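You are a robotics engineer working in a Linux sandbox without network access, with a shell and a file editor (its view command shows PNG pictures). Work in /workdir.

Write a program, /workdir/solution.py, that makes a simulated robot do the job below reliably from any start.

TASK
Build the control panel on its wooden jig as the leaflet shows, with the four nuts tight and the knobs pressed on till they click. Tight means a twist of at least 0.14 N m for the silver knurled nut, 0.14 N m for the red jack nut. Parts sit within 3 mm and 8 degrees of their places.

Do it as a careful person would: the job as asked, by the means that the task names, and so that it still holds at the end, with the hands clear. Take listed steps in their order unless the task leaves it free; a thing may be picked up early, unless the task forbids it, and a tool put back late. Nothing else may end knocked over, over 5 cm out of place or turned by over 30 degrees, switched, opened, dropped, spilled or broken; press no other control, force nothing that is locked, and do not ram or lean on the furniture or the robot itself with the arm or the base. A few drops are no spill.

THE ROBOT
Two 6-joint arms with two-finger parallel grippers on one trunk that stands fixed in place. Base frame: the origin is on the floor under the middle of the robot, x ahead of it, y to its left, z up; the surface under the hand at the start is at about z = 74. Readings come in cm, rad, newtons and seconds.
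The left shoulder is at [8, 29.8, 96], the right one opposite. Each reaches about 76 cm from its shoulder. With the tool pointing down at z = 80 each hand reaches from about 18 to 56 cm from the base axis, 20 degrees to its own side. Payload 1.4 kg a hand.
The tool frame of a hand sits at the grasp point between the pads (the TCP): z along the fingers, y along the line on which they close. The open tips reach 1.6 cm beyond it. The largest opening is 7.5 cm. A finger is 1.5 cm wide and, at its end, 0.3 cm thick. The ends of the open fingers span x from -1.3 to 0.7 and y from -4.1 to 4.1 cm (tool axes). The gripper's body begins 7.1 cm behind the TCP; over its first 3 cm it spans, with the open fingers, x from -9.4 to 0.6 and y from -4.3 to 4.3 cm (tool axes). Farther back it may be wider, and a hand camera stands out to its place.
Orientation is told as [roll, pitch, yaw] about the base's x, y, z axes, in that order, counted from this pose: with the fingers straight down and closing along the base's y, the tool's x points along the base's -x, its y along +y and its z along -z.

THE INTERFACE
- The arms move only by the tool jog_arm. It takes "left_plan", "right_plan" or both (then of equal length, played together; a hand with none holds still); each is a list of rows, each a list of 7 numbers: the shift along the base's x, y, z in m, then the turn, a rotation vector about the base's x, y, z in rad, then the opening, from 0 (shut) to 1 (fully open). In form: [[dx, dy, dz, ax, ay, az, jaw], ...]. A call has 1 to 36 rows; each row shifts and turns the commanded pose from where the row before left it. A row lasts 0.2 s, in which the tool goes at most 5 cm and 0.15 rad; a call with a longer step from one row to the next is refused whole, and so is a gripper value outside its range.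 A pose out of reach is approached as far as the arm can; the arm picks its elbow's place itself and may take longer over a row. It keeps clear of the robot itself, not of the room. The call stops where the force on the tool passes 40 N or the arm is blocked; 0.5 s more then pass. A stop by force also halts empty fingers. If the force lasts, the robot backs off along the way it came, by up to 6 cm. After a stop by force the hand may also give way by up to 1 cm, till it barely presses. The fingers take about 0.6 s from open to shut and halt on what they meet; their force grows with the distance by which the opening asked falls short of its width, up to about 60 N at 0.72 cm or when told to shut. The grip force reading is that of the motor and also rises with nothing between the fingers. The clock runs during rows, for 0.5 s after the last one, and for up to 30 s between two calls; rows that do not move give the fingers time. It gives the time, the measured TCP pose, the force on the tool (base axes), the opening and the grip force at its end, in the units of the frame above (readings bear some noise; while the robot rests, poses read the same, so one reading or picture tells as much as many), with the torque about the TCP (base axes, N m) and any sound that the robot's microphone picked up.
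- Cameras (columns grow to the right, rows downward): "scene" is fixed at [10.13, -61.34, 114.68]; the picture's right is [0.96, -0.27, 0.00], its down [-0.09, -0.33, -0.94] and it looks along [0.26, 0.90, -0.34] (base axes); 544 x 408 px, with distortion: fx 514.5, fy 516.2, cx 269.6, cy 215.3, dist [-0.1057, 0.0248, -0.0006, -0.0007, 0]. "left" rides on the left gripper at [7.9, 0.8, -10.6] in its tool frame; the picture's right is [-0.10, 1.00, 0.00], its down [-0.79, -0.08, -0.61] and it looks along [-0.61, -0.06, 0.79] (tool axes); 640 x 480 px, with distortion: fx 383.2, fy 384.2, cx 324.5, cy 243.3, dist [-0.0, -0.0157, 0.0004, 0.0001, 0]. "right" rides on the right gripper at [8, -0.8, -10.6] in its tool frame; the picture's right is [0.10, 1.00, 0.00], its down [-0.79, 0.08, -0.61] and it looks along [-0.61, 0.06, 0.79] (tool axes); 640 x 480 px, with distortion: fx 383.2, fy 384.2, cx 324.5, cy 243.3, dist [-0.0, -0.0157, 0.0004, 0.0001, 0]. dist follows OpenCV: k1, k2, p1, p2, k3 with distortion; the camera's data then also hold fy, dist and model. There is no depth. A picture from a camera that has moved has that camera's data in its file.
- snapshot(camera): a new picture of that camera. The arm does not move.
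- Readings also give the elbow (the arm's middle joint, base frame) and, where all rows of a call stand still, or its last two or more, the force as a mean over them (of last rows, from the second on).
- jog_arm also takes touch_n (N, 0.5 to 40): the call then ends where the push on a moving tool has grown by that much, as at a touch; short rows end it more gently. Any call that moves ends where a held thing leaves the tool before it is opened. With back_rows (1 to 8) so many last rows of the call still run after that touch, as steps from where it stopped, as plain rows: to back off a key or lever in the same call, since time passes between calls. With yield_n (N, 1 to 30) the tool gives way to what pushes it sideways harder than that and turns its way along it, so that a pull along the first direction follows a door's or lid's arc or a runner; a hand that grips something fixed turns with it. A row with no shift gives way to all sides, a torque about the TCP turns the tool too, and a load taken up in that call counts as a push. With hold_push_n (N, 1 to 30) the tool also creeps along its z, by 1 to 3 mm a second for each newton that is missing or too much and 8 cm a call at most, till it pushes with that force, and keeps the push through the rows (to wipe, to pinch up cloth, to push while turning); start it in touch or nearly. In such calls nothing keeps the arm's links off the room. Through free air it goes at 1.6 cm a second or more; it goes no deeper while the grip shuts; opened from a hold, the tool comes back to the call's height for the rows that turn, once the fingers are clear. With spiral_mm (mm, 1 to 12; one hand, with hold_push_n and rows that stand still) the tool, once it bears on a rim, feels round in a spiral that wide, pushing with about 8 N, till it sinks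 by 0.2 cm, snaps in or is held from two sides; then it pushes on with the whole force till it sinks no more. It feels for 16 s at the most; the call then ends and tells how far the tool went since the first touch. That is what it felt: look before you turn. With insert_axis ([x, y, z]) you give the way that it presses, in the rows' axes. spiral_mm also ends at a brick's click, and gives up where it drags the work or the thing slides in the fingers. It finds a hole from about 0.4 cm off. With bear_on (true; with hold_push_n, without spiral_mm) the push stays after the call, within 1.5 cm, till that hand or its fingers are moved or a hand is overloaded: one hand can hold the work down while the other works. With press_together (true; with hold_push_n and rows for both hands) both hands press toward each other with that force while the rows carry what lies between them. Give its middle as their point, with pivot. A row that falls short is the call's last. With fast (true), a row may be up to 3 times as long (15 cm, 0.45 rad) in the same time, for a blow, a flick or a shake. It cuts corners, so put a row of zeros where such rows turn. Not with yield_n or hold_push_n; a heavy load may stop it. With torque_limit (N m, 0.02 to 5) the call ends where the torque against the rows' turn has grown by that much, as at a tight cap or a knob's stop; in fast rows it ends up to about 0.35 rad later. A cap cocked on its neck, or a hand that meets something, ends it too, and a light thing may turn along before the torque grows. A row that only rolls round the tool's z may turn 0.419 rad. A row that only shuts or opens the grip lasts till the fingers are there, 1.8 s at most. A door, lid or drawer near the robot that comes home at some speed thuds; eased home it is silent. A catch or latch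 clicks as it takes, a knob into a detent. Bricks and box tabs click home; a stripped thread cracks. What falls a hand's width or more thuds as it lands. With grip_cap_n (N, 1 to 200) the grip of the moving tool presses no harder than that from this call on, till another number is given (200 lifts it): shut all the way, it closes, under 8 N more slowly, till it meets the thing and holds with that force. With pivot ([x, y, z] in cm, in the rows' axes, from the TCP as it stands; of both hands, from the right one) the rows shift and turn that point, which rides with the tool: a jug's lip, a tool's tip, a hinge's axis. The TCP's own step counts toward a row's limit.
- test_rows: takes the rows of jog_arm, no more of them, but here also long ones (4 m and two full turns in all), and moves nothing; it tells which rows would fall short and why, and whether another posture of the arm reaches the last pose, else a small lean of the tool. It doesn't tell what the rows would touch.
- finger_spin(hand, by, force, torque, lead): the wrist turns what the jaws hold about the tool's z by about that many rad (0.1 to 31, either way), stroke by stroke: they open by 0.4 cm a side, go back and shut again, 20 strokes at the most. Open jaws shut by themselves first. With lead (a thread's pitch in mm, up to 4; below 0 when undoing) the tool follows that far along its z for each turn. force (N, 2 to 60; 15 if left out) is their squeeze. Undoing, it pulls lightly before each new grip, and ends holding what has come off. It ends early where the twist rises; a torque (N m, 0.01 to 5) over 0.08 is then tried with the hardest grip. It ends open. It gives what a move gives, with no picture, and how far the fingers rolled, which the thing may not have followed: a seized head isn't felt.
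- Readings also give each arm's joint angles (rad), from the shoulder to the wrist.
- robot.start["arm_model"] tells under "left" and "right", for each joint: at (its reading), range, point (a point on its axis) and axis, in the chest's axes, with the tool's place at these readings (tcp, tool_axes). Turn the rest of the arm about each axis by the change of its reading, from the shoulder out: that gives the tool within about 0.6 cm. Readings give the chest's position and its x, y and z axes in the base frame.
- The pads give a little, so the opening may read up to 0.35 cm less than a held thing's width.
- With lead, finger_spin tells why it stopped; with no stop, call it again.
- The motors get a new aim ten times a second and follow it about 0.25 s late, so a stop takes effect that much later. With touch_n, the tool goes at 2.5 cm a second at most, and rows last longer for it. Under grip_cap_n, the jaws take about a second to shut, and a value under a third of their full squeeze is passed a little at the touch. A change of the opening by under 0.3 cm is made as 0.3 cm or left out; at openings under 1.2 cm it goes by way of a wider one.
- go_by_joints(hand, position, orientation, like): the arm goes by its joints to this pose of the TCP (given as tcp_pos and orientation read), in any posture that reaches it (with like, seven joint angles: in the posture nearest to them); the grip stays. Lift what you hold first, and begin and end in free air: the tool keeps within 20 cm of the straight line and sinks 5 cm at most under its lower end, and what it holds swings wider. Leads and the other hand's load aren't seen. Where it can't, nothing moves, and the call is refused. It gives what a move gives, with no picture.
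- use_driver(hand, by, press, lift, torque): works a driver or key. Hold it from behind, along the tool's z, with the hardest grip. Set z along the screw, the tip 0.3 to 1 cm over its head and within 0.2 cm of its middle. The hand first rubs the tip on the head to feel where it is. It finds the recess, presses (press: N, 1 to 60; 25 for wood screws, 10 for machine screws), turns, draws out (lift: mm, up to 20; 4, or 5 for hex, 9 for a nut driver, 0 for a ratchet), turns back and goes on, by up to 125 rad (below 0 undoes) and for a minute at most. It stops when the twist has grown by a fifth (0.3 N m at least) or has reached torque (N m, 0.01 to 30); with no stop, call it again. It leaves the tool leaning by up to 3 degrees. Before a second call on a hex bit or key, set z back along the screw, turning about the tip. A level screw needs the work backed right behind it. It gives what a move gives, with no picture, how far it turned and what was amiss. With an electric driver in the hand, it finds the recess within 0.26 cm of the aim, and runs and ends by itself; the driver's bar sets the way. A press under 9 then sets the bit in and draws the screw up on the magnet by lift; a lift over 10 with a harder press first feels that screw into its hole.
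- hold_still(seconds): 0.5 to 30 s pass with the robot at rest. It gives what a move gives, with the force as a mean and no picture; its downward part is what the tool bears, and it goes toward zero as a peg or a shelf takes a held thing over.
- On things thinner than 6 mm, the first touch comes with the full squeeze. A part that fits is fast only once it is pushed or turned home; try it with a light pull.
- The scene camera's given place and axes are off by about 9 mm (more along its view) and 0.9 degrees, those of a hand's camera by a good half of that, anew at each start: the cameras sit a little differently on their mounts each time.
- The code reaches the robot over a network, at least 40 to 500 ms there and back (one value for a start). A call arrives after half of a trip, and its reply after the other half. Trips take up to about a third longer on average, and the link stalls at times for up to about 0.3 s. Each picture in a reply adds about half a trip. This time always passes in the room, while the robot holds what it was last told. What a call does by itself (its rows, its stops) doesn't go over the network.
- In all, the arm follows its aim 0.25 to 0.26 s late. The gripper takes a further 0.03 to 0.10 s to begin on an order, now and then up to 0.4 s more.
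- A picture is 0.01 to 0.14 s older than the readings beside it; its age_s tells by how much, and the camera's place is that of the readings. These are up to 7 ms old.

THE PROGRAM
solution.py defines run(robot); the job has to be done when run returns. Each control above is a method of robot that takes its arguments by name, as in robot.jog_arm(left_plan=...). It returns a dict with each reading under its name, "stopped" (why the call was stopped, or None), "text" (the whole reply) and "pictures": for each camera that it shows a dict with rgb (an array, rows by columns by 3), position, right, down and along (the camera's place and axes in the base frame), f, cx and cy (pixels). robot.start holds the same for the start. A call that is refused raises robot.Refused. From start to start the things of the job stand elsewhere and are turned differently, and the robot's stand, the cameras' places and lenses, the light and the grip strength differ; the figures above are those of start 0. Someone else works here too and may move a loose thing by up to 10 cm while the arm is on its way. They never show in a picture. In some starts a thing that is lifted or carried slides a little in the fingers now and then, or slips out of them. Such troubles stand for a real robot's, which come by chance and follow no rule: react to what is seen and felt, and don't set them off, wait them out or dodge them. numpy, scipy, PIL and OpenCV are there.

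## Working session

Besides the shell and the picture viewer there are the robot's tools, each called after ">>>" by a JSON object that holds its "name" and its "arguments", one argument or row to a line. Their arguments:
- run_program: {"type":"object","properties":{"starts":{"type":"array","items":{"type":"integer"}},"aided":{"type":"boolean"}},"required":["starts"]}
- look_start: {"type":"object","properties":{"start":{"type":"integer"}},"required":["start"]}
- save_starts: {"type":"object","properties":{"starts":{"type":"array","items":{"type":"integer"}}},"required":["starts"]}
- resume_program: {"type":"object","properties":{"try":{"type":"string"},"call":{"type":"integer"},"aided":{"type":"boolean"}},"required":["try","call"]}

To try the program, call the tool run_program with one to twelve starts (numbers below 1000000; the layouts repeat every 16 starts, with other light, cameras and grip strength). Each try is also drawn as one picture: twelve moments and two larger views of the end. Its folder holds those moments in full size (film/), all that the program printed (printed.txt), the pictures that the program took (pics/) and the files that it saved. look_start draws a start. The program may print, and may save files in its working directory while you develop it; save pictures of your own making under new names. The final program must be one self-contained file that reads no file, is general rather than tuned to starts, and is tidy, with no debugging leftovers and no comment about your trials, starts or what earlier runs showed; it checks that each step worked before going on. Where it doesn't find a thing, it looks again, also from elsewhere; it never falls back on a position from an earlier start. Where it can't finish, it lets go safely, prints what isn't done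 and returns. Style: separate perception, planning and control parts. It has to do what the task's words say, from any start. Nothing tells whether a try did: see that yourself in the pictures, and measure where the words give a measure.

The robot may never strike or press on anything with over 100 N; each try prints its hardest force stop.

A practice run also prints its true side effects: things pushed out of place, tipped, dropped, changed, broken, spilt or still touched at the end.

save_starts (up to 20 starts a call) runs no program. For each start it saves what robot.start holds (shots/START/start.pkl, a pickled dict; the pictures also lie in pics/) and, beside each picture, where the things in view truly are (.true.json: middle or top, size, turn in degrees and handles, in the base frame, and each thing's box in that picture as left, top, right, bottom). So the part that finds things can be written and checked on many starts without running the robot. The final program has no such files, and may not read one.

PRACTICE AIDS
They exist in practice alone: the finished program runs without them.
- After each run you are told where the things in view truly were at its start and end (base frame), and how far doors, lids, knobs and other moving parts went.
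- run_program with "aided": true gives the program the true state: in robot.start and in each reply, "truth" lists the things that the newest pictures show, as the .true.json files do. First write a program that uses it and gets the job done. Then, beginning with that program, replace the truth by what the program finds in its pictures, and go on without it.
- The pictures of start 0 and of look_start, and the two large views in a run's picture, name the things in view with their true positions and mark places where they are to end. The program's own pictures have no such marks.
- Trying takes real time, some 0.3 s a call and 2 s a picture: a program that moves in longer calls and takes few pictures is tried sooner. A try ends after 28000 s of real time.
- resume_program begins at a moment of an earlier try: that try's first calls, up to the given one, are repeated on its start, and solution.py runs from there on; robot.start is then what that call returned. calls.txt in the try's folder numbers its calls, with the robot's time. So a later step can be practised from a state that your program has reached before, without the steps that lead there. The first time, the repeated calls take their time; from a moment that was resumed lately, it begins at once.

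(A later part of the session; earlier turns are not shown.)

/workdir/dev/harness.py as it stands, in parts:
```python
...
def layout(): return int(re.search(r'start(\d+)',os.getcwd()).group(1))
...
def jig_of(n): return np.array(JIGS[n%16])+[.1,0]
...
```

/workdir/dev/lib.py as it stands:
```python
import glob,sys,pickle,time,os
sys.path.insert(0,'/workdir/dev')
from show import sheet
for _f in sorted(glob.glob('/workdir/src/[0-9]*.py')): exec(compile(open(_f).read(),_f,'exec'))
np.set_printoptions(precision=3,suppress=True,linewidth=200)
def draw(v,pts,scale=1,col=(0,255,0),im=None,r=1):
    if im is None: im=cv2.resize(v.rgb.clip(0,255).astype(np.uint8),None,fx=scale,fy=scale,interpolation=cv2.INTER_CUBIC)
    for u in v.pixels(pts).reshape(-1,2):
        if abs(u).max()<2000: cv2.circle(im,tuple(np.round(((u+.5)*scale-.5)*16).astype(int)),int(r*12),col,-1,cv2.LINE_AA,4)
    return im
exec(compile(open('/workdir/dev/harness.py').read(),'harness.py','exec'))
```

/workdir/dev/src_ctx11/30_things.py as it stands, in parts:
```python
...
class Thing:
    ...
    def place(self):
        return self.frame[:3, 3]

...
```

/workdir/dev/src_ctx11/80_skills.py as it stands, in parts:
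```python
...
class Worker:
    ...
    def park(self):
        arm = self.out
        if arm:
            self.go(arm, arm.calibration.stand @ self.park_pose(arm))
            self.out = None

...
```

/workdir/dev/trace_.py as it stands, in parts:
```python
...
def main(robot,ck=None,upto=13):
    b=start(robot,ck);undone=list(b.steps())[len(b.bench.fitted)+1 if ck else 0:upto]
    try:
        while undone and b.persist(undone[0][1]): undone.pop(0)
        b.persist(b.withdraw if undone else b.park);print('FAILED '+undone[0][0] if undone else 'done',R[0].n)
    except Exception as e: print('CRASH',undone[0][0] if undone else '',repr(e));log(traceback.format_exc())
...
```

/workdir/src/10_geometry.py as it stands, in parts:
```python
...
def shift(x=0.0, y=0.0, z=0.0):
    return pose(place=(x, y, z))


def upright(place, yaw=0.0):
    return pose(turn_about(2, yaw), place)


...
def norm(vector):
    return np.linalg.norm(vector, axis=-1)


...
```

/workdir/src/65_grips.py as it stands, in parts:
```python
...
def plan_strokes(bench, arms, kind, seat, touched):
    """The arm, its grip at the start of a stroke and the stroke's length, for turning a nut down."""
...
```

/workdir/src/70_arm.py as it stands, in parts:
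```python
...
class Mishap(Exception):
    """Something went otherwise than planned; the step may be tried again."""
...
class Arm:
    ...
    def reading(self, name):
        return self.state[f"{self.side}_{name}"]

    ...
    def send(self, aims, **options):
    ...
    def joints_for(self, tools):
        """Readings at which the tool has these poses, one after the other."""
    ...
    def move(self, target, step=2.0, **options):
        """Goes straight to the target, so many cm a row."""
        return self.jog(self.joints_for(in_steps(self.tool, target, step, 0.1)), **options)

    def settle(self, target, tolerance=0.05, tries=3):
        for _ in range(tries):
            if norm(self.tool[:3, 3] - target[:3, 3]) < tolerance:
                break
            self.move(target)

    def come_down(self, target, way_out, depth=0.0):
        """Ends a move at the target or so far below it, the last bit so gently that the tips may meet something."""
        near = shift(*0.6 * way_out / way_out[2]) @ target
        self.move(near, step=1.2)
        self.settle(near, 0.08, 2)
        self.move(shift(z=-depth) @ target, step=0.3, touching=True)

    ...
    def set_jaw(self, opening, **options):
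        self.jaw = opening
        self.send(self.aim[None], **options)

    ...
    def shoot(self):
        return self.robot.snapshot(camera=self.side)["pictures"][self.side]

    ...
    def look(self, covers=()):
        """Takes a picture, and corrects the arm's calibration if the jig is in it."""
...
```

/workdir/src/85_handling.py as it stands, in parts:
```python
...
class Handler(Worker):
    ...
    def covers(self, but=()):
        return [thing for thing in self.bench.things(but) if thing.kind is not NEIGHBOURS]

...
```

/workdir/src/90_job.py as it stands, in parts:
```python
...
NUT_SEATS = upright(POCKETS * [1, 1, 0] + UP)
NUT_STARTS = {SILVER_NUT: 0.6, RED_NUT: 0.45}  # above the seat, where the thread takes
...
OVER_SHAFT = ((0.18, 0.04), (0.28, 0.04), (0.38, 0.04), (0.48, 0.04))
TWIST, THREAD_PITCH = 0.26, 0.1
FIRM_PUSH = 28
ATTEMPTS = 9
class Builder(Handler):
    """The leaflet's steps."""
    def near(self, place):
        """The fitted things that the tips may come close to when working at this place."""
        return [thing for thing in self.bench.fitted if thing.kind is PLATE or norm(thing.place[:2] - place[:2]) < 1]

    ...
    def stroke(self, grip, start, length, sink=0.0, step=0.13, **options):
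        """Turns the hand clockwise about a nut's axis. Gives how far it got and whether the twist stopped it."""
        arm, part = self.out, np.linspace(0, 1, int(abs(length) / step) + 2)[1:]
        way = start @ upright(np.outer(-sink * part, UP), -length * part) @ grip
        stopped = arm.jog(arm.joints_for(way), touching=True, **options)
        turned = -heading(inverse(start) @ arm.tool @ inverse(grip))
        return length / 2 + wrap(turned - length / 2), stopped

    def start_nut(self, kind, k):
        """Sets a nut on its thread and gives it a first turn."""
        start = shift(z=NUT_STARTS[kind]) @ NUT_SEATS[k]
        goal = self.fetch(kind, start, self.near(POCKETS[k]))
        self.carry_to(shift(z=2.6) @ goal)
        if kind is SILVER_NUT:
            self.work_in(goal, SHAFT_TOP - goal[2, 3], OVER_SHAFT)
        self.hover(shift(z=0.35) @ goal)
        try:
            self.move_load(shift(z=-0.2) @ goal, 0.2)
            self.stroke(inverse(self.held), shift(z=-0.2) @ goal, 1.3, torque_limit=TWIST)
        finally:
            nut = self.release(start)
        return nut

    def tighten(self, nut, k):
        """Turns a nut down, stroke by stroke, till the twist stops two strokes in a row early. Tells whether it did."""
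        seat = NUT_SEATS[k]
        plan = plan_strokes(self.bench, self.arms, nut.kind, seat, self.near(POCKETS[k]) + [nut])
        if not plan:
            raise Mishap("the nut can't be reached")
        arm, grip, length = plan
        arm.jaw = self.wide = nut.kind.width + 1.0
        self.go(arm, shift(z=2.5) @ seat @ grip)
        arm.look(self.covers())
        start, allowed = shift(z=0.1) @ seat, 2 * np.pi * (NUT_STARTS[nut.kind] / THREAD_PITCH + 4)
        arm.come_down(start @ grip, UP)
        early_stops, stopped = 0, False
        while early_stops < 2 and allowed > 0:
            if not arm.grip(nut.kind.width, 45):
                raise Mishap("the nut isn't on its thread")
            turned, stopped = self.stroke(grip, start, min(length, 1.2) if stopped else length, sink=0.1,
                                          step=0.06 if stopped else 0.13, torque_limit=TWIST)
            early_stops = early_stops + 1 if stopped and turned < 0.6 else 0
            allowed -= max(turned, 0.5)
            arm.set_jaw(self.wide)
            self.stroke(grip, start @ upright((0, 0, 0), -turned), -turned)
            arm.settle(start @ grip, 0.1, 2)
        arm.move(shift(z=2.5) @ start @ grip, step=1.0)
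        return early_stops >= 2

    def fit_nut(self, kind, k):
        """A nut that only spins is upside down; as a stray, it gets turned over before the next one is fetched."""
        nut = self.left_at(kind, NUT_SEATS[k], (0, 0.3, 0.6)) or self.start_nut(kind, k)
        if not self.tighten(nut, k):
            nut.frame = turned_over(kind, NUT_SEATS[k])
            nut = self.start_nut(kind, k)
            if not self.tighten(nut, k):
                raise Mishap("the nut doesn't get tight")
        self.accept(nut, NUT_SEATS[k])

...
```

>>> {"name": "resume_program", "arguments": {
  "try": "061_start598",
  "call": 623,
  "aided": true
}}

```text
start 598: the program ran to its end; ended at 1931 s after 383 calls; force stops 0; side effects: none; picture: runs/066_start598/film.png
truly, at the start (base frame, cm): large volume potentiometer middle [59.1, 9.4, 75.8], turned 139.0 degrees; large volume potentiometer middle [35.9, 20.3, 75.8], turned -171.0 degrees; blue tone potentiometer middle [60.1, -4.4, 75.8], turned -53.0 degrees; black jack socket middle [48.4, 12.0, 75.0], turned 140.0 degrees; tapered control panel middle [37.0, 0.0, 75.1], turned -90.0 degrees; silver knurled nut middle [42.0, -9.6, 74.4], turned -102.0 degrees; silver knurled nut middle [33.1, -4.0, 74.4], turned 34.0 degrees; silver knurled nut middle [41.5, -21.7, 74.4], turned -137.0 degrees; red jack nut middle [53.5, 8.6, 74.4], turned -150.0 degrees; black skirted knob middle [54.3, -4.3, 74.9], turned -75.0 degrees; black skirted knob middle [40.8, -14.9, 74.9], turned 73.0 degrees; black skirted knob middle [56.4, -13.5, 74.9], turned -35.0 degrees; steel pole piece middle [42.0, -28.0, 75.8], turned -90.0 degrees; steel pole piece middle [46.0, -28.0, 75.8], turned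 -90.0 degrees; steel pole piece middle [42.0, -32.0, 75.8], turned -90.0 degrees; steel pole piece middle [46.0, -32.0, 75.8], turned -90.0 degrees
truly, at the end (base frame, cm): large volume potentiometer middle [48.5, 2.2, 77.7], turned -92.0 degrees; large volume potentiometer middle [48.5, 6.6, 77.7], turned -91.0 degrees; blue tone potentiometer middle [48.4, -2.2, 77.7], turned -92.0 degrees; black jack socket middle [48.3, -6.6, 76.9], turned -93.0 degrees; tapered control panel middle [49.0, 0.0, 77.4], turned -90.0 degrees; silver knurled nut middle [49.0, 2.1, 77.9], turned -73.0 degrees; silver knurled nut middle [49.1, 6.5, 77.9], turned -51.0 degrees; silver knurled nut middle [49.0, -2.2, 77.9], turned -121.0 degrees; red jack nut middle [48.9, -6.7, 77.9], turned 121.0 degrees; black skirted knob middle [54.3, -4.3, 74.9], turned -75.0 degrees; black skirted knob middle [40.8, -14.9, 74.9], turned 73.0 degrees; black skirted knob middle [56.4, -13.5, 74.9], turned -35.0 degrees; green pickup base middle [36.3, -45.5, 76.2], turned -90.0 degrees; steel pole piece middle [42.0, -32.0, 75.8], turned -90.0 degrees; steel pole piece middle [42.0, -28.0, 75.8], turned -90.0 degrees; short spreader middle [51.0, 45.8, 76.4], turned 0.0 degrees
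silver nut 0 left grip 49.9  | 1:0.14 1:0.08 1:0.10 4:0.23 8:0.24 12:0.29 15:0.33 16:0.29 17:0.21 17:0.16
silver nut 0 left grip 49.7  | 18:0.29 19:0.31 20:0.24 20:0.20 20:0.12 20:0.09 20:0.23 21:0.36 22:0.30 23:0.25
silver nut 1 left grip 50.2  | 0:0.12 4:0.23 8:0.25 12:0.33 15:0.34 16:0.28 16:0.20 17:0.17 16:0.07 17:0.12
silver nut 1 left grip 49.6  | 17:0.16 17:0.13 17:0.05 17:0.14 18:0.31 19:0.29 19:0.27 20:0.18 20:0.12 20:0.08
silver nut 2 right grip 49.8  | 0:0.07 2:0.17 6:0.26 10:0.28 14:0.32 15:0.28 15:0.23 15:0.18 15:0.07 15:0.08
silver nut 2 right grip 49.9  | 16:0.19 16:0.11 16:0.06 16:0.09 17:0.28 17:0.34 18:0.26 18:0.19 19:0.14 18:0.06
red nut 3 right grip 50.3  | 3:0.26 9:0.32 14:0.36 19:0.41 24:0.49 29:0.50 31:0.50 32:0.39 32:0.31 32:0.22
red nut 3 right grip 50.1  | 33:0.46 34:0.40 34:0.32 34:0.20 34:0.11 35:0.19 35:0.45 36:0.46 37:0.40 37:0.09
```

```bash
cd /workdir && cp -r src dev/src_ctx12 && grep -n "def plan_strokes" -A32 src/65_grips.py && python - <<'EOF'
p='/workdir/src/90_job.py';s=open(p).read()
def rep(a,b):
    global s
    assert s.count(a)==1,a
    s=s.replace(a,b)
rep("TWIST, THREAD_PITCH = 0.26, 0.1\n",
"SNUG, TIGHT = 0.26, 0.4  # N m as the motors reckon it, which is more than stays in the nut\nTHREAD_PITCH = 0.1\n")
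rep("1.3, torque_limit=TWIST)","1.3, torque_limit=SNUG)")
i=s.index("    def tighten(self, nut, k):");j=s.index("    def fit_nut(")
s=s[:i]+'''    def wind(self, nut, grip, start, length, step, twist):
        """Grips the nut, gives it a stroke that ends at this twist, lets go and turns back."""
        arm = self.out
        if not arm.grip(nut.kind.width, 45):
            raise Mishap("the nut isn't on its thread")
        turned, stopped = self.stroke(grip, start, length, sink=0.1, step=step, torque_limit=twist)
        arm.set_jaw(self.wide)
        self.stroke(grip, start @ upright((0, 0, 0), -turned), -turned)
        arm.settle(start @ grip, 0.1, 2)
        return turned, stopped

    def tighten(self, nut, k):
        """Turns a nut down till two strokes in a row stop early, then nips it up. Tells whether it got tight."""
        seat = NUT_SEATS[k]
        plan = plan_strokes(self.bench, self.arms, nut.kind, seat, self.near(POCKETS[k]) + [nut])
        if not plan:
            raise Mishap("the nut can't be reached")
        arm, grip, length = plan
        arm.jaw = self.wide = nut.kind.width + 1.0
        self.go(arm, shift(z=2.5) @ seat @ grip)
        arm.look(self.covers())
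        start, allowed = shift(z=0.1) @ seat, 2 * np.pi * (NUT_STARTS[nut.kind] / THREAD_PITCH + 4)
        arm.come_down(start @ grip, UP)
        brisk, slow = (length, 0.13), (min(length, 1.2), 0.06)
        early_stops, stopped = 0, False
        while early_stops < 2 and allowed > 0:
            turned, stopped = self.wind(nut, grip, start, *(slow if stopped else brisk), SNUG)
            early_stops = early_stops + 1 if stopped and turned < 0.6 else 0
            allowed -= max(turned, 0.5)
        if early_stops == 2:
            self.wind(nut, grip, start, *slow, TIGHT)
        arm.move(shift(z=2.5) @ start @ grip, step=1.0)
        return early_stops == 2

'''+s[j:]
open(p,'w').write(s)
EOF
grep -n "TWIST\|\bSNUG\b\|\bTIGHT\b" src/*.py; awk 'length>120' src/*.py | wc -l
```

```text
162:def plan_strokes(bench, arms, kind, seat, touched):
163-    """The arm, its grip at the start of a stroke and the stroke's length, for turning a nut down."""
164-    grips, choices = round_grips(YAWS[:, None], TILTS, 0.22), []
165-    for arm in arms:
166-        costs = visit_costs(bench, arm, seat @ grips, kind.width + 1.0, touched, 2.5 * UP)
167-        costs += bench.varied(tilt_costs(TILTS))
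168-        for steps in range(5, 20):
169-            total = worst_on_stroke(costs, steps) + 18 / steps
170-            start = np.unravel_index(total.argmin(), total.shape)
171-            choices.append((total[start], arm, grips[start], steps * (YAWS[1] - YAWS[0])))
172-    best = min(choices, key=lambda choice: choice[0])
173-    return best[1:] if np.isfinite(best[0]) else None
174-
175-
176-def best_apart(places, costs, most, apart=4.0):
177-    """The indices of the cheapest places that aren't close to each other."""
178-    chosen, costs = [], costs.copy()
179-    while len(chosen) < most and np.isfinite(costs).any():
180-        chosen.append(costs.argmin())
181-        costs[norm(places - places[chosen[-1]]) < apart] = np.inf
182-    return chosen
183-
184-
185-def free_spots(bench, but):
186-    """Places on the table with room around them and within easy reach, the best first."""
187-    spots = np.array([(x, y, TABLE) for x in range(-16, 14) for y in range(-20, 21)], float)
188-    room = np.min([thing.distance(spots + 0.3 * UP) for thing in bench.things(but)], 0)
189-    ahead, beside, _ = carry(inverse(bench.shelf.frame), spots).T
190-    costs = 0.6 * np.maximum(4.5 - room, 0) + 0.1 * np.maximum(np.abs(ahead - 37) - 3, 0) + 0.02 * np.abs(beside)
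191-    return spots[best_apart(spots, np.where((room > 2.8) & (ahead > 25), costs, np.inf), 6)]
192-
193-
194-def blind_spots(bench, views, covers):
src/90_job.py:15:SNUG, TIGHT = 0.26, 0.4  # N m as the motors reckon it, which is more than stays in the nut
src/90_job.py:136:            self.stroke(inverse(self.held), shift(z=-0.2) @ goal, 1.3, torque_limit=SNUG)
src/90_job.py:167:            turned, stopped = self.wind(nut, grip, start, *(slow if stopped else brisk), SNUG)
src/90_job.py:171:            self.wind(nut, grip, start, *slow, TIGHT)
0
```

```bash
cd /workdir && cat > dev/sol_twist3.py <<'EOF'
# development only: builds up to the nuts, then measures the twist that each nut was left with
import sys; sys.path.insert(0,'/workdir/dev')
import trace_ as T
from trace_ import *
def true_turn(arm,kind,place):
    arm.shoot()
    at=lambda t:np.array(t['centre'])-np.r_[jig_of(layout()),76.5]
    c=[t for t in T.R[0].truth if NAME.get(t['name']) is kind and norm(at(t)[:2]-place[:2])<1]
    return c[0]['yaw'] if c else np.nan
def run(robot):
    old=Builder.wind;nips=[]
    def wind(s,nut,grip,start,length,step,twist):
        if twist!=TIGHT: return old(s,nut,grip,start,length,step,twist)
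        a=true_turn(s.out,nut.kind,start[:3,3]);r=old(s,nut,grip,start,length,step,twist)
        nips.append(((a-true_turn(s.out,nut.kind,start[:3,3])+180)%360-180,r));return r
    Builder.wind=wind
    T.main(robot,upto=10);b=T.B[0]
    for k,kind in enumerate(ON_THREADS):
        seat=NUT_SEATS[k]
        arm,grip,length=plan_strokes(b.bench,b.arms,kind,seat,b.near(POCKETS[k]))
        arm.jaw=b.wide=kind.width+1.0
        b.go(arm,shift(z=2.5)@seat@grip);arm.look(b.covers())
        start=shift(z=0.1)@seat
        arm.come_down(start@grip,UP)
        now=[0.0]
        def turn_to(a):
            s=np.linspace(now[0],a,int(abs(a-now[0])/0.06)+2)[1:];now[0]=a
            arm.jog(arm.joints_for(start@upright(np.zeros((len(s),3)),-s)@grip),touching=True)
        def torque():
            m=[arm.reading('wrist_torque')[2]]
            for _ in range(2): arm.send(arm.aim[None]);m.append(arm.reading('wrist_torque')[2])
            return np.mean(m)
        a0=true_turn(arm,kind,POCKETS[k]);free=[]
        off=lambda:(a0-true_turn(arm,kind,POCKETS[k])+180)%360-180
        for a in np.arange(1,8)*min(length,1.4)/7: turn_to(a);free.append(torque())
        arm.settle(start@upright((0,0,0),-now[0])@grip,0.1,2)
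        arm.grip(kind.width,60);force=arm.reading('finger_force');turn_to(0.0);rows=[]
        for a in np.arange(1,20)*0.075:
            if a>length: break
            turn_to(a);rows.append((off(),torque()-np.mean(free)))
            if rows[-1][0]>=0: break
        rows=np.array(rows);use=rows[(rows[:,0]>-32)&(np.diff(rows[:,0],prepend=-99)>=2)]
        fit=np.polyval(np.polyfit(*use.T,1),0) if len(use)>2 else np.nan
        print(kind.name[:3],arm.side[0],f'grip {force:.0f} nip {nips[k][0]:.0f}deg hand {nips[k][1][0]:.2f} stop {nips[k][1][1]:d} twist {fit:.2f} |',' '.join(f'{t:.0f}:{m:.2f}' for t,m in rows[-6:]))
        arm.set_jaw(b.wide);turn_to(0)
        arm.move(shift(z=2.5)@start@grip,step=1.0)
    b.park()
EOF
cp dev/sol_twist3.py solution.py
```

```text
(no output)
```

>>> {"name": "run_program", "arguments": {
  "starts": [608,611,613,616,618,623],
  "aided": true
}}

```text
start 608: the program ran to its end; ended at 2699 s after 1233 calls; force stops 0; side effects: none; picture: runs/067_start608/film.png
truly, at the start (base frame, cm): large volume potentiometer middle [27.7, 30.6, 75.8], turned -83.0 degrees; large volume potentiometer middle [32.5, 23.9, 75.8], turned -105.0 degrees; blue tone potentiometer middle [38.4, 29.6, 75.8], turned 72.0 degrees; black jack socket middle [41.3, 18.3, 75.0], turned 94.0 degrees; tapered control panel middle [25.3, 2.1, 74.8], turned -86.0 degrees; silver knurled nut middle [44.8, 7.8, 74.4], turned -10.0 degrees; silver knurled nut middle [32.4, -7.6, 74.4], turned -179.0 degrees; silver knurled nut middle [19.3, -3.0, 74.4], turned 29.0 degrees; red jack nut middle [42.7, -10.7, 74.4], turned -178.0 degrees; black skirted knob middle [44.6, 12.7, 74.9], turned 166.0 degrees; black skirted knob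 middle [23.5, 23.9, 74.9], turned -32.0 degrees; black skirted knob middle [47.7, 26.2, 74.9], turned -9.0 degrees; steel pole piece middle [27.0, -18.0, 75.8], turned -90.0 degrees; steel pole piece middle [31.0, -18.0, 75.8], turned -90.0 degrees; steel pole piece middle [35.0, -18.0, 75.8], turned -90.0 degrees; steel pole piece middle [39.0, -18.0, 75.8], turned -90.0 degrees
truly, at the end (base frame, cm): large volume potentiometer middle [33.4, 12.2, 77.7], turned -93.0 degrees; large volume potentiometer middle [33.5, 16.6, 77.7], turned -93.0 degrees; blue tone potentiometer middle [33.4, 7.8, 77.7], turned -93.0 degrees; black jack socket middle [33.3, 3.4, 76.9], turned -94.0 degrees; tapered control panel middle [34.0, 10.0, 77.4], turned -90.0 degrees; silver knurled nut middle [34.0, 12.1, 77.9], turned -19.0 degrees; silver knurled nut middle [34.0, 16.5, 77.9], turned -143.0 degrees; silver knurled nut middle [34.0, 7.8, 77.9], turned -53.0 degrees; red jack nut middle [34.0, 3.3, 77.9], turned -139.0 degrees; black skirted knob middle [44.6, 12.7, 74.9], turned 166.0 degrees; black skirted knob middle [23.5, 23.9, 74.9], turned -32.0 degrees; black skirted knob middle [47.7, 26.2, 74.9], turned -9.0 degrees; green pickup base middle [21.3, -35.5, 76.2], turned -90.0 degrees; grey bar magnet middle [27.5, -51.5, 74.4], turned -90.0 degrees; grey bar magnet middle [22.5, -51.5, 74.4], turned -90.0 degrees; wound coil middle [34.0, -52.0, 74.7], turned -90.0 degrees
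Mishap: stopped in row 19 (left hand): the held thing left the tool; the commanded pose is now the measured one
done 807
sil l grip 60 nip 9deg hand 1.18 stop 0 twist 0.20 | -18:0.07 -14:0.09 -10:0.14 -6:0.19 -2:0.19 1:0.21
sil l grip 60 nip 9deg hand 1.17 stop 0 twist 0.22 | -24:0.04 -21:0.07 -17:0.14 -14:0.12 -10:0.14 -6:0.19
sil l grip 60 nip 8deg hand 1.19 stop 0 twist 0.27 | -17:0.15 -12:0.17 -9:0.22 -5:0.26 -2:0.22 2:0.29
red l grip 60 nip 13deg hand 0.35 stop 1 twist 0.31 | -22:0.12 -19:0.14 -15:0.17 -15:0.15 -13:0.21 -9:0.24

start 611: the program ran to its end; ended at 1776 s after 1071 calls; force stops 0; side effects: none; picture: runs/067_start611/film.png
truly, at the start (base frame, cm): large volume potentiometer middle [52.7, 6.1, 75.8], turned 16.0 degrees; large volume potentiometer middle [33.6, 7.1, 75.8], turned -55.0 degrees; blue tone potentiometer middle [58.9, -7.8, 75.8], turned 53.0 degrees; black jack socket middle [47.4, -23.5, 75.0], turned -172.0 degrees; tapered control panel middle [35.9, -14.7, 74.7], turned -85.0 degrees; silver knurled nut middle [28.7, 0.8, 74.4], turned -7.0 degrees; silver knurled nut middle [27.8, -22.6, 74.4], turned 11.0 degrees; silver knurled nut middle [52.3, -6.4, 74.4], turned -44.0 degrees; red jack nut middle [33.8, -1.7, 74.4], turned -20.0 degrees; black skirted knob middle [51.3, -1.2, 74.9], turned -22.0 degrees; black skirted knob middle [28.1, -27.9, 74.9], turned -126.0 degrees; black skirted knob middle [47.7, -30.2, 74.9], turned -158.0 degrees; steel pole piece middle [37.0, -38.0, 75.8], turned -90.0 degrees; steel pole piece middle [41.0, -38.0, 75.8], turned -90.0 degrees; steel pole piece middle [45.0, -38.0, 75.8], turned -90.0 degrees; steel pole piece middle [37.0, -42.0, 75.8],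 turned -90.0 degrees
truly, at the end (base frame, cm): large volume potentiometer middle [43.5, -7.8, 77.7], turned -93.0 degrees; large volume potentiometer middle [43.4, -3.4, 77.7], turned -93.0 degrees; blue tone potentiometer middle [43.5, -12.2, 77.7], turned -93.0 degrees; black jack socket middle [43.3, -16.6, 77.0], turned -94.0 degrees; tapered control panel middle [44.0, -10.0, 77.4], turned -90.0 degrees; silver knurled nut middle [44.0, -3.5, 77.9], turned -31.0 degrees; silver knurled nut middle [44.0, -7.9, 78.0], turned 5.0 degrees; silver knurled nut middle [44.0, -12.3, 78.0], turned 76.0 degrees; red jack nut middle [44.0, -16.7, 78.0], turned -77.0 degrees; black skirted knob middle [51.3, -1.2, 74.9], turned -22.0 degrees; black skirted knob middle [28.1, -27.9, 74.9], turned -126.0 degrees; black skirted knob middle [47.7, -30.2, 74.9], turned -158.0 degrees; steel pole piece middle [37.0, -42.0, 75.8], turned -90.0 degrees; steel pole piece middle [37.0, -38.0, 75.8], turned -90.0 degrees; steel pole piece middle [41.0, -42.0, 75.8], turned -90.0 degrees; steel pole piece middle [41.0, -38.0, 75.8], turned -90.0 degrees
done 630
sil r grip 53 nip 4deg hand 1.17 stop 0 twist 0.18 | -23:0.09 -19:0.08 -16:0.10 -12:0.10 -8:0.13 -5:0.20
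sil r grip 53 nip 5deg hand 1.17 stop 0 twist 0.20 | -22:0.07 -18:0.07 -15:0.08 -11:0.15 -8:0.16 -4:0.20
sil r grip 53 nip 2deg hand 1.17 stop 0 twist 0.15 | -26:0.06 -23:0.06 -19:0.02 -16:0.11 -12:0.12 -8:0.11
red r grip 53 nip 7deg hand 0.18 stop 1 twist 0.28 | -22:0.12 -17:0.17 -14:0.21 -10:0.21 -6:0.25 -2:0.26

start 613: the program ran to its end; ended at 1721 s after 1045 calls; force stops 0; side effects: none; picture: runs/067_start613/film.png
truly, at the start (base frame, cm): large volume potentiometer middle [35.4, 12.0, 75.8], turned -135.0 degrees; large volume potentiometer middle [41.3, 16.1, 75.8], turned -159.0 degrees; blue tone potentiometer middle [26.7, 7.1, 75.8], turned -108.0 degrees; black jack socket middle [59.4, 14.6, 75.0], turned -6.0 degrees; tapered control panel middle [33.1, -7.6, 74.9], turned -53.0 degrees; silver knurled nut middle [47.8, 13.1, 74.4], turned -67.0 degrees; silver knurled nut middle [32.2, -19.7, 74.4], turned -158.0 degrees; silver knurled nut middle [54.7, -0.3, 74.4], turned -131.0 degrees; red jack nut middle [47.8, -23.1, 74.4], turned -165.0 degrees; black skirted knob middle [37.0, 5.3, 74.9], turned -119.0 degrees; black skirted knob middle [56.2, -7.1, 74.9], turned 107.0 degrees; black skirted knob middle [48.8, 4.2, 74.9], turned -2.0 degrees; steel pole piece middle [37.0, -28.0, 75.8], turned -90.0 degrees; steel pole piece middle [41.0, -28.0, 75.8], turned -90.0 degrees; steel pole piece middle [37.0, -32.0, 75.8], turned -90.0 degrees; steel pole piece middle [45.0, -28.0, 75.8], turned -90.0 degrees
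truly, at the end (base frame, cm): large volume potentiometer middle [43.5, 6.6, 77.7], turned -94.0 degrees; large volume potentiometer middle [43.5, 2.2, 77.7], turned -93.0 degrees; blue tone potentiometer middle [43.4, -2.2, 77.7], turned -93.0 degrees; black jack socket middle [43.3, -6.6, 77.0], turned -94.0 degrees; tapered control panel middle [44.0, 0.0, 77.4], turned -91.0 degrees; silver knurled nut middle [44.1, 6.5, 77.9], turned -55.0 degrees; silver knurled nut middle [44.0, 2.2, 77.9], turned -127.0 degrees; silver knurled nut middle [43.9, -2.2, 77.9], turned -126.0 degrees; red jack nut middle [44.0, -6.7, 77.9], turned -156.0 degrees; black skirted knob middle [37.0, 5.3, 74.9], turned -119.0 degrees; black skirted knob middle [56.2, -7.1, 74.9], turned 107.0 degrees; black skirted knob middle [48.8, 4.2, 74.9], turned -2.0 degrees; green pickup base middle [31.3, -45.5, 76.2], turned -90.0 degrees; steel pole piece middle [37.0, -32.0, 75.8], turned -90.0 degrees; steel pole piece middle [41.0, -32.0, 75.8], turned -90.0 degrees; steel pole piece middle [37.0, -28.0, 75.8], turned -90.0 degrees
done 609
sil l grip 52 nip 4deg hand 1.17 stop 0 twist 0.21 | -21:0.07 -17:0.10 -14:0.14 -10:0.15 -6:0.18 -3:0.19
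sil l grip 51 nip 6deg hand 1.17 stop 0 twist 0.25 | -24:0.07 -20:0.08 -17:0.13 -13:0.15 -9:0.20 -5:0.21
sil r grip 52 nip 5deg hand 1.19 stop 0 twist 0.27 | -16:0.13 -12:0.15 -8:0.20 -5:0.25 -1:0.28 2:0.30
red r grip 52 nip 9deg hand 0.60 stop 1 twist 0.29 | -18:0.15 -14:0.18 -10:0.20 -6:0.24 -2:0.27 2:0.34

start 616: the program ran to its end; ended at 2111 s after 1108 calls; force stops 0; side effects: none; picture: runs/067_start616/film.png
truly, at the start (base frame, cm): large volume potentiometer middle [43.5, 8.6, 75.8], turned 128.0 degrees; large volume potentiometer middle [51.1, 0.6, 75.8], turned -91.0 degrees; blue tone potentiometer middle [51.4, -8.5, 75.8], turned 172.0 degrees; black jack socket middle [35.6, 3.1, 75.0], turned -85.0 degrees; tapered control panel middle [28.5, -9.0, 74.8], turned -82.0 degrees; silver knurled nut middle [39.7, -20.5, 74.4], turned -70.0 degrees; silver knurled nut middle [56.8, -20.6, 74.4], turned 145.0 degrees; silver knurled nut middle [32.1, -31.2, 74.4], turned 98.0 degrees; red jack nut middle [35.6, -14.0, 74.4], turned 154.0 degrees; black skirted knob middle [37.8, -8.2, 74.9], turned -171.0 degrees; black skirted knob middle [57.3, -13.9, 74.9], turned 172.0 degrees; black skirted knob middle [48.0, -27.3, 74.9], turned 163.0 degrees; steel pole piece middle [37.0, -33.0, 75.8], turned -90.0 degrees; steel pole piece middle [41.0, -33.0, 75.8], turned -90.0 degrees; steel pole piece middle [45.0, -33.0, 75.8], turned -90.0 degrees; steel pole piece middle [37.0, -37.0, 75.8], turned -90.0 degrees
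truly, at the end (base frame, cm): large volume potentiometer middle [43.4, -2.8, 77.7], turned -93.0 degrees; large volume potentiometer middle [43.4, 1.6, 77.7], turned -93.0 degrees; blue tone potentiometer middle [43.5, -7.2, 77.7], turned -93.0 degrees; black jack socket middle [43.3, -11.6, 77.0], turned -94.0 degrees; tapered control panel middle [44.0, -5.0, 77.4], turned -90.0 degrees; silver knurled nut middle [44.0, 1.5, 77.9], turned -29.0 degrees; silver knurled nut middle [44.0, -2.9, 77.9], turned -166.0 degrees; silver knurled nut middle [44.0, -7.3, 77.9], turned 160.0 degrees; red jack nut middle [44.0, -11.7, 77.9], turned -176.0 degrees; black skirted knob middle [37.8, -8.2, 74.9], turned -171.0 degrees; black skirted knob middle [57.3, -13.9, 74.9], turned 172.0 degrees; black skirted knob middle [48.0, -27.3, 74.9], turned 163.0 degrees; green pickup base middle [31.3, -50.5, 76.2], turned -90.0 degrees; steel pole piece middle [37.0, -37.0, 75.8], turned -90.0 degrees; steel pole piece middle [37.0, -33.0, 75.8], turned -90.0 degrees; steel pole piece middle [41.0, -37.0, 75.8], turned -90.0 degrees
Mishap: stopped in row 24 (left hand): the held thing left the tool; the commanded pose is now the measured one
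done 671
sil l grip 54 nip 4deg hand 1.17 stop 0 twist 0.20 | -27:0.06 -23:0.07 -19:0.09 -16:0.08 -12:0.13 -9:0.17
sil r grip 54 nip 4deg hand 1.16 stop 0 twist 0.15 | -22:0.05 -22:0.04 -21:0.05 -18:0.09 -14:0.09 -11:0.11
sil r grip 54 nip 6deg hand 1.18 stop 0 twist 0.22 | -21:0.07 -17:0.13 -13:0.12 -9:0.16 -5:0.18 -2:0.22
red r grip 54 nip 12deg hand 0.34 stop 1 twist 0.25 | -24:0.08 -24:0.13 -20:0.13 -17:0.15 -13:0.16 -10:0.20

start 618: the program ran to its end; ended at 1769 s after 1049 calls; force stops 0; side effects: none; picture: runs/067_start618/film.png
truly, at the start (base frame, cm): large volume potentiometer middle [44.6, 15.1, 75.8], turned -34.0 degrees; large volume potentiometer middle [55.8, 25.8, 75.8], turned 110.0 degrees; blue tone potentiometer middle [53.2, 17.9, 75.8], turned -6.0 degrees; black jack socket middle [41.8, 25.0, 75.0], turned 50.0 degrees; tapered control panel middle [27.0, 10.0, 75.1], turned -90.0 degrees; silver knurled nut middle [43.4, -3.0, 74.4], turned 57.0 degrees; silver knurled nut middle [43.9, 6.5, 74.4], turned -2.0 degrees; silver knurled nut middle [28.2, -6.7, 74.4], turned -105.0 degrees; red jack nut middle [22.6, 24.0, 74.4], turned -167.0 degrees; black skirted knob middle [23.8, -2.3, 74.9], turned -163.0 degrees; black skirted knob middle [41.8, -8.2, 74.9], turned 113.0 degrees; black skirted knob middle [50.0, -10.7, 74.9], turned 132.0 degrees; steel pole piece middle [32.0, -18.0, 75.8], turned -90.0 degrees; steel pole piece middle [36.0, -18.0, 75.8], turned -90.0 degrees; steel pole piece middle [40.0, -18.0, 75.8], turned -90.0 degrees; steel pole piece middle [32.0, -22.0, 75.8], turned -90.0 degrees
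truly, at the end (base frame, cm): large volume potentiometer middle [38.5, 12.2, 77.7], turned -93.0 degrees; blue tone potentiometer middle [38.4, 7.8, 77.7], turned -93.0 degrees; black jack socket middle [38.3, 3.4, 77.0], turned -94.0 degrees; tapered control panel middle [39.0, 10.0, 77.4], turned -90.0 degrees; silver knurled nut middle [39.0, 7.7, 77.9], turned -49.0 degrees; silver knurled nut middle [39.1, 12.2, 77.9], turned -64.0 degrees; red jack nut middle [38.9, 3.3, 77.9], turned 170.0 degrees; black skirted knob middle [23.8, -2.3, 74.9], turned -163.0 degrees; black skirted knob middle [41.8, -8.2, 74.9], turned 113.0 degrees; black skirted knob middle [50.0, -10.7, 74.9], turned 132.0 degrees; green pickup base middle [26.3, -35.5, 76.2], turned -90.0 degrees; grey bar magnet middle [27.5, -51.5, 74.4], turned -90.0 degrees; grey bar magnet middle [32.5, -51.5, 74.4], turned -90.0 degrees; wound coil middle [39.0, -52.0, 74.7], turned -90.0 degrees; steel pole piece middle [32.0, -22.0, 75.8], turned -90.0 degrees; steel pole piece middle [36.0, -22.0, 75.8], turned -90.0 degrees
Mishap: the silver nut is no longer where it was
done 640
sil l grip 57 nip 8deg hand 1.17 stop 0 twist 0.23 | -24:0.07 -20:0.09 -16:0.10 -12:0.15 -9:0.16 -5:0.24
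sil l grip 57 nip 4deg hand 1.17 stop 0 twist 0.19 | -20:0.08 -16:0.09 -12:0.10 -8:0.14 -4:0.15 0:0.21
sil l grip 57 nip 5deg hand 1.19 stop 0 twist 0.24 | -18:0.11 -14:0.11 -11:0.16 -7:0.20 -3:0.23 0:0.27
red l grip 57 nip 7deg hand 0.13 stop 1 twist 0.32 | -17:0.21 -13:0.19 -9:0.24 -5:0.26 -2:0.31 2:0.35

start 623: the program crashed; ended at 446 s after 227 calls; force stops 0; side effects: cp plate is still touched; picture: runs/067_start623/film.png
truly, at the start (base frame, cm): large volume potentiometer middle [26.6, 16.2, 75.8], turned 27.0 degrees; large volume potentiometer middle [34.8, 18.0, 75.8], turned -22.0 degrees; black jack socket middle [45.4, 13.2, 75.0], turned 140.0 degrees; tapered control panel middle [18.9, 11.7, 74.9], turned -80.0 degrees; silver knurled nut middle [35.0, -13.1, 74.4], turned -174.0 degrees; silver knurled nut middle [27.3, 0.0, 74.4], turned 28.0 degrees; silver knurled nut middle [27.1, 9.8, 74.4], turned 132.0 degrees; red jack nut middle [39.9, 9.7, 74.4], turned 133.0 degrees; black skirted knob middle [44.0, -10.5, 74.9], turned -76.0 degrees; black skirted knob middle [41.7, -3.7, 74.9], turned 47.0 degrees; black skirted knob middle [32.1, -7.7, 74.9], turned -84.0 degrees; steel pole piece middle [31.0, -23.0, 75.8], turned -90.0 degrees; steel pole piece middle [35.0, -23.0, 75.8], turned -90.0 degrees; steel pole piece middle [27.0, -23.0, 75.8], turned -90.0 degrees; steel pole piece middle [39.0, -23.0, 75.8], turned -90.0 degrees; steel pole piece middle [31.0, -27.0, 75.8], turned -90.0 degrees
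truly, at the end (base frame, cm): large volume potentiometer middle [33.4, 7.2, 78.0], turned -88.0 degrees; large volume potentiometer middle [33.5, 11.6, 77.7], turned -90.0 degrees; blue tone potentiometer middle [33.5, 2.8, 77.7], turned -90.0 degrees; black jack socket middle [33.3, -1.7, 76.9], turned -90.0 degrees; tapered control panel middle [34.0, 10.9, 79.4], turned -20.0 degrees; silver knurled nut middle [35.0, -13.1, 74.4], turned -174.0 degrees; silver knurled nut middle [27.3, 0.0, 74.4], turned 28.0 degrees; silver knurled nut middle [27.1, 9.8, 74.4], turned 132.0 degrees; red jack nut middle [39.9, 9.7, 74.4], turned 133.0 degrees; black skirted knob middle [44.0, -10.5, 74.9], turned -76.0 degrees; black skirted knob middle [41.7, -3.7, 74.9], turned 47.0 degrees; black skirted knob middle [32.1, -7.7, 74.9], turned -84.0 degrees; green pickup base middle [21.3, -40.5, 76.2], turned -90.0 degrees; steel pole piece middle [27.0, -27.0, 75.8], turned -90.0 degrees; steel pole piece middle [31.0, -27.0, 75.8], turned -90.0 degrees; grey bar magnet middle [27.5, -56.5, 74.4], turned -90.0 degrees
Mishap: stopped in row 36 (left hand): the held thing left the tool; the commanded pose is now the measured one
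Mishap: the hand has no free way
Mishap: the hand has no free way
Mishap: the hand has no free way
Mishap: the hand has no free way
Mishap: the hand has no free way
Mishap: the hand has no free way
Mishap: the hand has no free way
Mishap: the hand has no free way
Mishap: the hand has no free way
Mishap: the hand has no free way
Mishap: the hand has no free way
Mishap: the hand has no free way
Mishap: the hand has no free way
Mishap: the hand has no free way
Mishap: the hand has no free way
Mishap: the hand has no free way
Mishap: the hand has no free way
Mishap: the hand has no free way
FAILED plate 223
Traceback (most recent call last):
  File "solution.py", line 24, in run
    arm.come_down(start@grip,UP)
    ~~~~~~~~~~~~~^^^^^^^^^^^^^^^
  File "/workdir/dev/trace_.py", line 42, in new
    r=old(*a,**k);fn(r,*a,**k);return r
  File "/workdir/src/70_arm.py", line 133, in come_down
    self.settle(near, 0.08, 2)
    ~~~~~~~~~~~^^^^^^^^^^^^^^^
  File "/workdir/src/70_arm.py", line 127, in settle
    self.move(target)
    ~~~~~~~~~^^^^^^^^
  File "/workdir/src/70_arm.py", line 121, in move
    return self.jog(self.joints_for(in_steps(self.tool, target, step, 0.1)), **options)
           ~~~~~~~~^^^^^^^^^^^^^^^^^^^^^^^^^^^^^^^^^^^^^^^^^^^^^^^^^^^^^^^^^^^^^^^^^^^^
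  File "/workdir/src/70_arm.py", line 72, in jog
    raise Mishap(f"the {self.side} hand has met something")
lib.Mishap: the left hand has met something
```

```bash
cd /workdir && sed -n '/STEP 4/,$p' runs/067_start623/log.txt | head -70; cat src/60_planning.py
```

```text
[197] STEP 4 cpu 37
[197] relay plate (-14.3 6.7 -1.5) left cost 2.7 yaw 11 tilt -24 out(0.0 0.0 4.5)
[199]  again 0.82 (-0.07 0.04 0.02) jig 0 err(-0.1 -0.0 0.0)1
[203]  down (-0.00 -0.08 -0.02) F(1 -0 3) M0.00 o4.16
[204]  shut F(2 -1 3) M-0.02 o3.32
[206]  held 0.74/0.00 (-0.02 0.01 0.00)(-0 -1 -0) jig 0 (0.00 0.00 0.00) err(-0.2 0.0 -0.0)1
[206] MISHAP the hand has no free way
[207]  put down (3.0 16.0 -2.3)lean 0 tilt 29
[207] MISHAP the hand has no free way
[208]  put down (3.0 16.0 -2.3)lean 0 tilt 29
[208] MISHAP the hand has no free way
[209]  put down (3.0 16.0 -2.3)lean 0 tilt 29
[209] MISHAP the hand has no free way
[210]  put down (3.0 16.0 -2.3)lean 0 tilt 29
[210] MISHAP the hand has no free way
[211]  put down (3.0 16.0 -2.3)lean 0 tilt 29
[211] MISHAP the hand has no free way
[212]  put down (3.0 16.0 -2.3)lean 0 tilt 29
[212] MISHAP the hand has no free way
[213]  put down (3.0 16.0 -2.3)lean 0 tilt 29
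[213] MISHAP the hand has no free way
[214]  put down (3.0 16.0 -2.3)lean 0 tilt 29
[214] MISHAP the hand has no free way
[214] STEP 4 cpu 46
[215]  put down (3.0 16.0 -2.3)lean 0 tilt 29
[215] MISHAP the hand has no free way
[216]  put down (3.0 16.0 -2.3)lean 0 tilt 29
[216] MISHAP the hand has no free way
[217]  put down (3.0 16.0 -2.3)lean 0 tilt 29
[217] MISHAP the hand has no free way
[218]  put down (3.0 16.0 -2.3)lean 0 tilt 29
[218] MISHAP the hand has no free way
[219]  put down (3.0 16.0 -2.3)lean 0 tilt 29
[219] MISHAP the hand has no free way
[220]  put down (3.0 16.0 -2.3)lean 0 tilt 29
[220] MISHAP the hand has no free way
[221]  put down (3.0 16.0 -2.3)lean 0 tilt 29
[221] MISHAP the hand has no free way
[222]  put down (3.0 16.0 -2.3)lean 0 tilt 29
[222] MISHAP the hand has no free way
[223]  put down (3.0 16.0 -2.3)lean 0 tilt 29
[223] MISHAP the hand has no free way
[227] MISHAP the left hand has met something
# ======================================================================================
# Planning: room, ways and viewpoints
# ======================================================================================

LEAFLET_FOOT, LEAFLET_LEAN = 18.5, 0.49
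NEIGHBOURS = Kind("neighbouring work", (Solid(0, TABLE, 0.6, (9.5, 10), (0.5, -36.3)),
                                        Solid(0, TABLE, 8.0, (25, 10), (0, 44))))
SHELF = Kind("robot's shelf", (Solid(0, 79.5, 86.0, (16.5, 60)),))
CLUTTER = Kind("whatever may have fallen on the jig", (Solid(2.0, TABLE, 4.5, tuple(JIG_HALF - 1)),))
TRAVEL_HEIGHT, TALLEST = 1.8, 10.5
YAWS = np.radians(np.arange(-180, 180, 10))


def outline(low, high, spacing):
    """Points round a rectangle, its corners among them."""
    xs, ys = (np.linspace(a, b, 2 + int((b - a) / spacing)) for a, b in zip(low, high))
    return [(x, y) for x, y in product(xs, ys) if x in (xs[0], xs[-1]) or y in (ys[0], ys[-1])]


def hand_spheres(opening):
    """The hand as spheres (x, y, z, radius) in the tool's frame, padded more the farther from the tips.

    They lie so close that a potentiometer's shaft can't pass between them.
    """
    spheres = [(8.6, 0, -11.6, 3.2), (-4.4, 0, -16.6, 5.5)]
    spheres += [(x, y, -7.1, 0.6) for x, y in outline((-9.4, -4.3), (0.6, 4.3), 1.1) + [(-7.5, 0), (-5, 0)]]
    spheres += [(x, y, -10.1, 0.6) for x, y in outline((-9.4, -4.3), (0.6, 4.3), 3.0)]
    for z in (1.6, 1.15, 0.6, 0.0, -0.7, -1.5, -2.3, -3.2, -4.1, -5.0, -6.0):
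        back, thick = finger_section(z)
        spheres += [(x, side * (opening / 2 + y), z, 0.04 * (TIP - z)) for side in (1, -1)
                    for x, y in outline((back, 0), (FINGER_FRONT, thick), 0.9 + 0.07 * (TIP - z))]
    spheres += [(x, side * (opening / 2 + part * finger_section(z)[1]), z, 0.05 * (TIP - z))
                for x, z in FINGER_SPUR for side in (1, -1) for part in (0.15, 0.5, 0.85)]
    return np.array(spheres)


# What the robot keeps clear of itself, at the pose that it reads: camera, body and the open hand's outline.
GUARDED = np.array([(8.0, 0, -10.7), (-4.4, 0, -8.5)]
                   + [(-9.5, y, z) for y in (-5.7, 5.7) for z in (-4.5, -7, -10)]
                   + [(x, y * side, z) for side in (1, -1) for end in ((4.0, TIP), (4.3, -11))
                      for y, z in np.linspace((6.2, -5.2), end, 8) for x in (FINGER_FRONT, finger_section(z)[0])])


def guard_room(linkage, q):
    """How far the hand is from where the robot would stop it: at its shelf, or at its own upper arm."""
    tools, places = linkage.forward(q)
    points = GUARDED @ np.swapaxes(tools[:, :3, :3], 1, 2) + tools[:, None, :3, 3]
    to_shelf = SHELF.solids[0].distance(points)
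    lumps, upper_arm = points[:, :2] - places[:, None, 0], (places[:, 1] - places[:, 0])[:, None]
    part = np.clip((lumps * upper_arm).sum(-1, keepdims=True) / UPPER_ARM ** 2, 0, 1)
    to_arm = norm(lumps - part * upper_arm) - [8.4, 13.8]
    return np.min([to_shelf.min(1), to_shelf[:, 0] - 3.2, to_arm.min(1)], 0)


def thing_spheres(kind, held):
    """A held thing's outline as spheres in the tool's frame."""
    points = FIXED_EDGES[kind].points[::3]
    return np.c_[carry(held, points), np.zeros(len(points))]


class Bench:
    """What is known to be on the table."""

    def __init__(self):
        self.jig, self.rest = Thing(JIG), Thing(REST)
        self.fixed = [self.jig, self.rest, Thing(NEIGHBOURS)]
        self.shelf = Thing(SHELF)
        self.loose, self.fitted, self.unseen = [], [], []
        self.surveyed = False
        self.whim, self.chance = 0.0, np.random.default_rng(0)

    def varied(self, costs):
        """Costs with some chance in them, so that a new attempt differs from the one before."""
        return costs + self.whim * self.chance.random(np.shape(costs))

    def things(self, but=()):
        return [thing for thing in self.fixed + self.loose + self.fitted if thing not in but]

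    def missing(self):
        """The kinds of the parts that aren't accounted for, one entry a part."""
        return list((Counter(KIT) - Counter(thing.kind for thing in self.loose + self.fitted)).elements())

    def forget(self):
        self.loose, self.unseen, self.surveyed = [], [Thing(CLUTTER)], False

    def room(self, tools, spheres, but=(), enough=1.2):
        """For each tool pose, the least gap between the spheres and anything else; below 0 if they meet."""
        points = spheres[:, :3] @ np.swapaxes(tools[:, :3, :3], 1, 2) + tools[:, None, :3, 3]
        radii, height = np.broadcast_to(spheres[:, 3], points.shape[:2]), points[..., 2] - TABLE
        gaps = (LEAFLET_FOOT - points[..., 0]) * np.cos(LEAFLET_LEAN) + height * np.sin(LEAFLET_LEAN)
        gaps = np.minimum(gaps, self.shelf.distance(points)) - radii
        gaps[height - radii < -0.06] = -1
        low = height - radii < TALLEST + enough
        points, radii, low_gaps = points[low], radii[low], gaps[low]
        for thing in self.things(but) + self.unseen:
            near = np.abs(points[:, 1] - thing.place[1]) < thing.kind.extent + radii + enough
            near[near] = np.abs(points[near, 0] - thing.place[0]) < thing.kind.extent + radii[near] + enough
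            low_gaps[near] = np.minimum(low_gaps[near], thing.distance(points[near]) - radii[near])
        gaps[low] = low_gaps
        return np.minimum(gaps.min(1), enough)


def raised(tool, spheres, height):
    """Tool poses, lifted if need be till the spheres are above the height."""
    lowest = (tool[..., 2, :3] @ spheres[:, :3].T - spheres[:, 3]).min(-1) + tool[..., 2, 3]
    return pose(place=np.maximum(height - lowest, 0)[..., None] * UP) @ tool


def eased(linkage, start, end, step=3.8):
    """Joint rows from start to end that begin and finish gently."""
    for count in range(1, 200):
        part = np.linspace(0, 1, count + 1)
        way = start + (end - start) * (part - 0.12 * np.sin(2 * np.pi * part))[:, None]
        poses = linkage.forward(way)[0]
        steps = untwist(inverse(poses[:-1]) @ poses[1:])
        if norm(steps[:, :3]).max() < min(step, 0.8 * count) and norm(steps[:, 3:]).max() < 0.135:
            return way[1:]


def free_room(bench, arm, q, spheres, but=()):
    """The room at each of these joint readings; below 0 also where the arm can't or won't go there."""
    room = np.minimum(guard_room(arm.linkage, q) + 0.3, bench.room(arm.calibration.forward(q)[0], spheres, but))
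    return np.where(((q > JOINT_LOW) & (q < JOINT_HIGH)).all(1), room, -1)


def way_corners(arm, goal, spheres, height, detour):
    """Joint readings above both ends of a way; a detour also leads so far toward the middle of the table."""
    tops, bends = [raised(tool, spheres, height) for tool in (arm.tool, goal)], TRAVEL_BEND
    if detour:
        tops[1:1] = [shift(x=np.clip(-4 - top[0, 3], -detour, detour)) @ top for top in tops]
        bends = np.array([LEAST_BEND, TRAVEL_BEND, TRAVEL_BEND, LEAST_BEND])
    low, high = arm.calibration.limits
    return arm.calibration.backward(np.array(tops), 0.0, bends).clip(low + 0.03, high - 0.03)


def plan_way(bench, arm, goal, spheres, but=()):
    """Joint rows up, across and down to the goal, as low as leaves room; None if there is no way."""
    ends = np.array([arm.q, arm.joints_for(goal[None])[0]])
    need = np.minimum(0.6, free_room(bench, arm, ends, spheres, but) - 0.1)
    for detour, higher in product((0, 3, 6), (0, 1.2, 2.4, 3.4, 5, 8)):
        corners = way_corners(arm, goal, spheres, TRAVEL_HEIGHT + higher, detour)
        across = np.vstack([np.linspace(a, b, 2 + int(25 * np.abs(b - a).max())) for a, b in pairwise(corners)])
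        gone = np.abs(across[:, None] - ends).max(-1)
        if (free_room(bench, arm, across, spheres, but) > np.minimum(0.6, (need + gone).min(1))).all():
            *legs, last_leg = pairwise([ends[0], *corners, ends[1]])
            legs = [(a, b) for a, b in legs if np.abs(b - a).max() > 0.003] + [last_leg]
            return np.vstack([eased(arm.linkage, a, b) for a, b in legs])
    return None


def behind_shelf(bench, eyes, place):
    """For each place of the camera, whether the robot's shelf hides this place from it."""
    sight = place + np.linspace(0, 1, 20)[:, None] * (eyes[..., None, :] - place)
    return bench.shelf.distance(sight).min(-1) < 0.4


def viewpoints(bench, arm, target, distance):
    """Tool poses from which the camera has the target clear of the fingers, and what speaks against each."""
    yaws, tilts = (grid.ravel() for grid in np.meshgrid(YAWS, np.radians(np.arange(-10, 36, 5))))
    axes = hand_turn(yaws, tilts)
    eyes = target - distance * axes @ [-0.39, 0, 0.92]
    tools = pose(axes, eyes - axes @ arm.linkage.mount[:3, 3])
    q = arm.calibration.backward(tools)
    good = (arm.calibration.slack(q) > 0.05) & (tools[:, 2, 3] > TRAVEL_HEIGHT + 2)
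    good[good] = free_room(bench, arm, q[good], hand_spheres(FULL_OPENING)) > 1.0
    costs = 2 * tilts + 0.25 * np.abs(q[:, 5]) + np.abs(q[:, 4] - np.pi / 2)
    for nearer, weight in ((0, 3), (0.8, 1.5), (3, 0.4), (5.5, 0.4)):
        costs[good] += weight * behind_shelf(bench, eyes[good], target - [nearer, 0, 0])
    return tools[good], costs[good]
```

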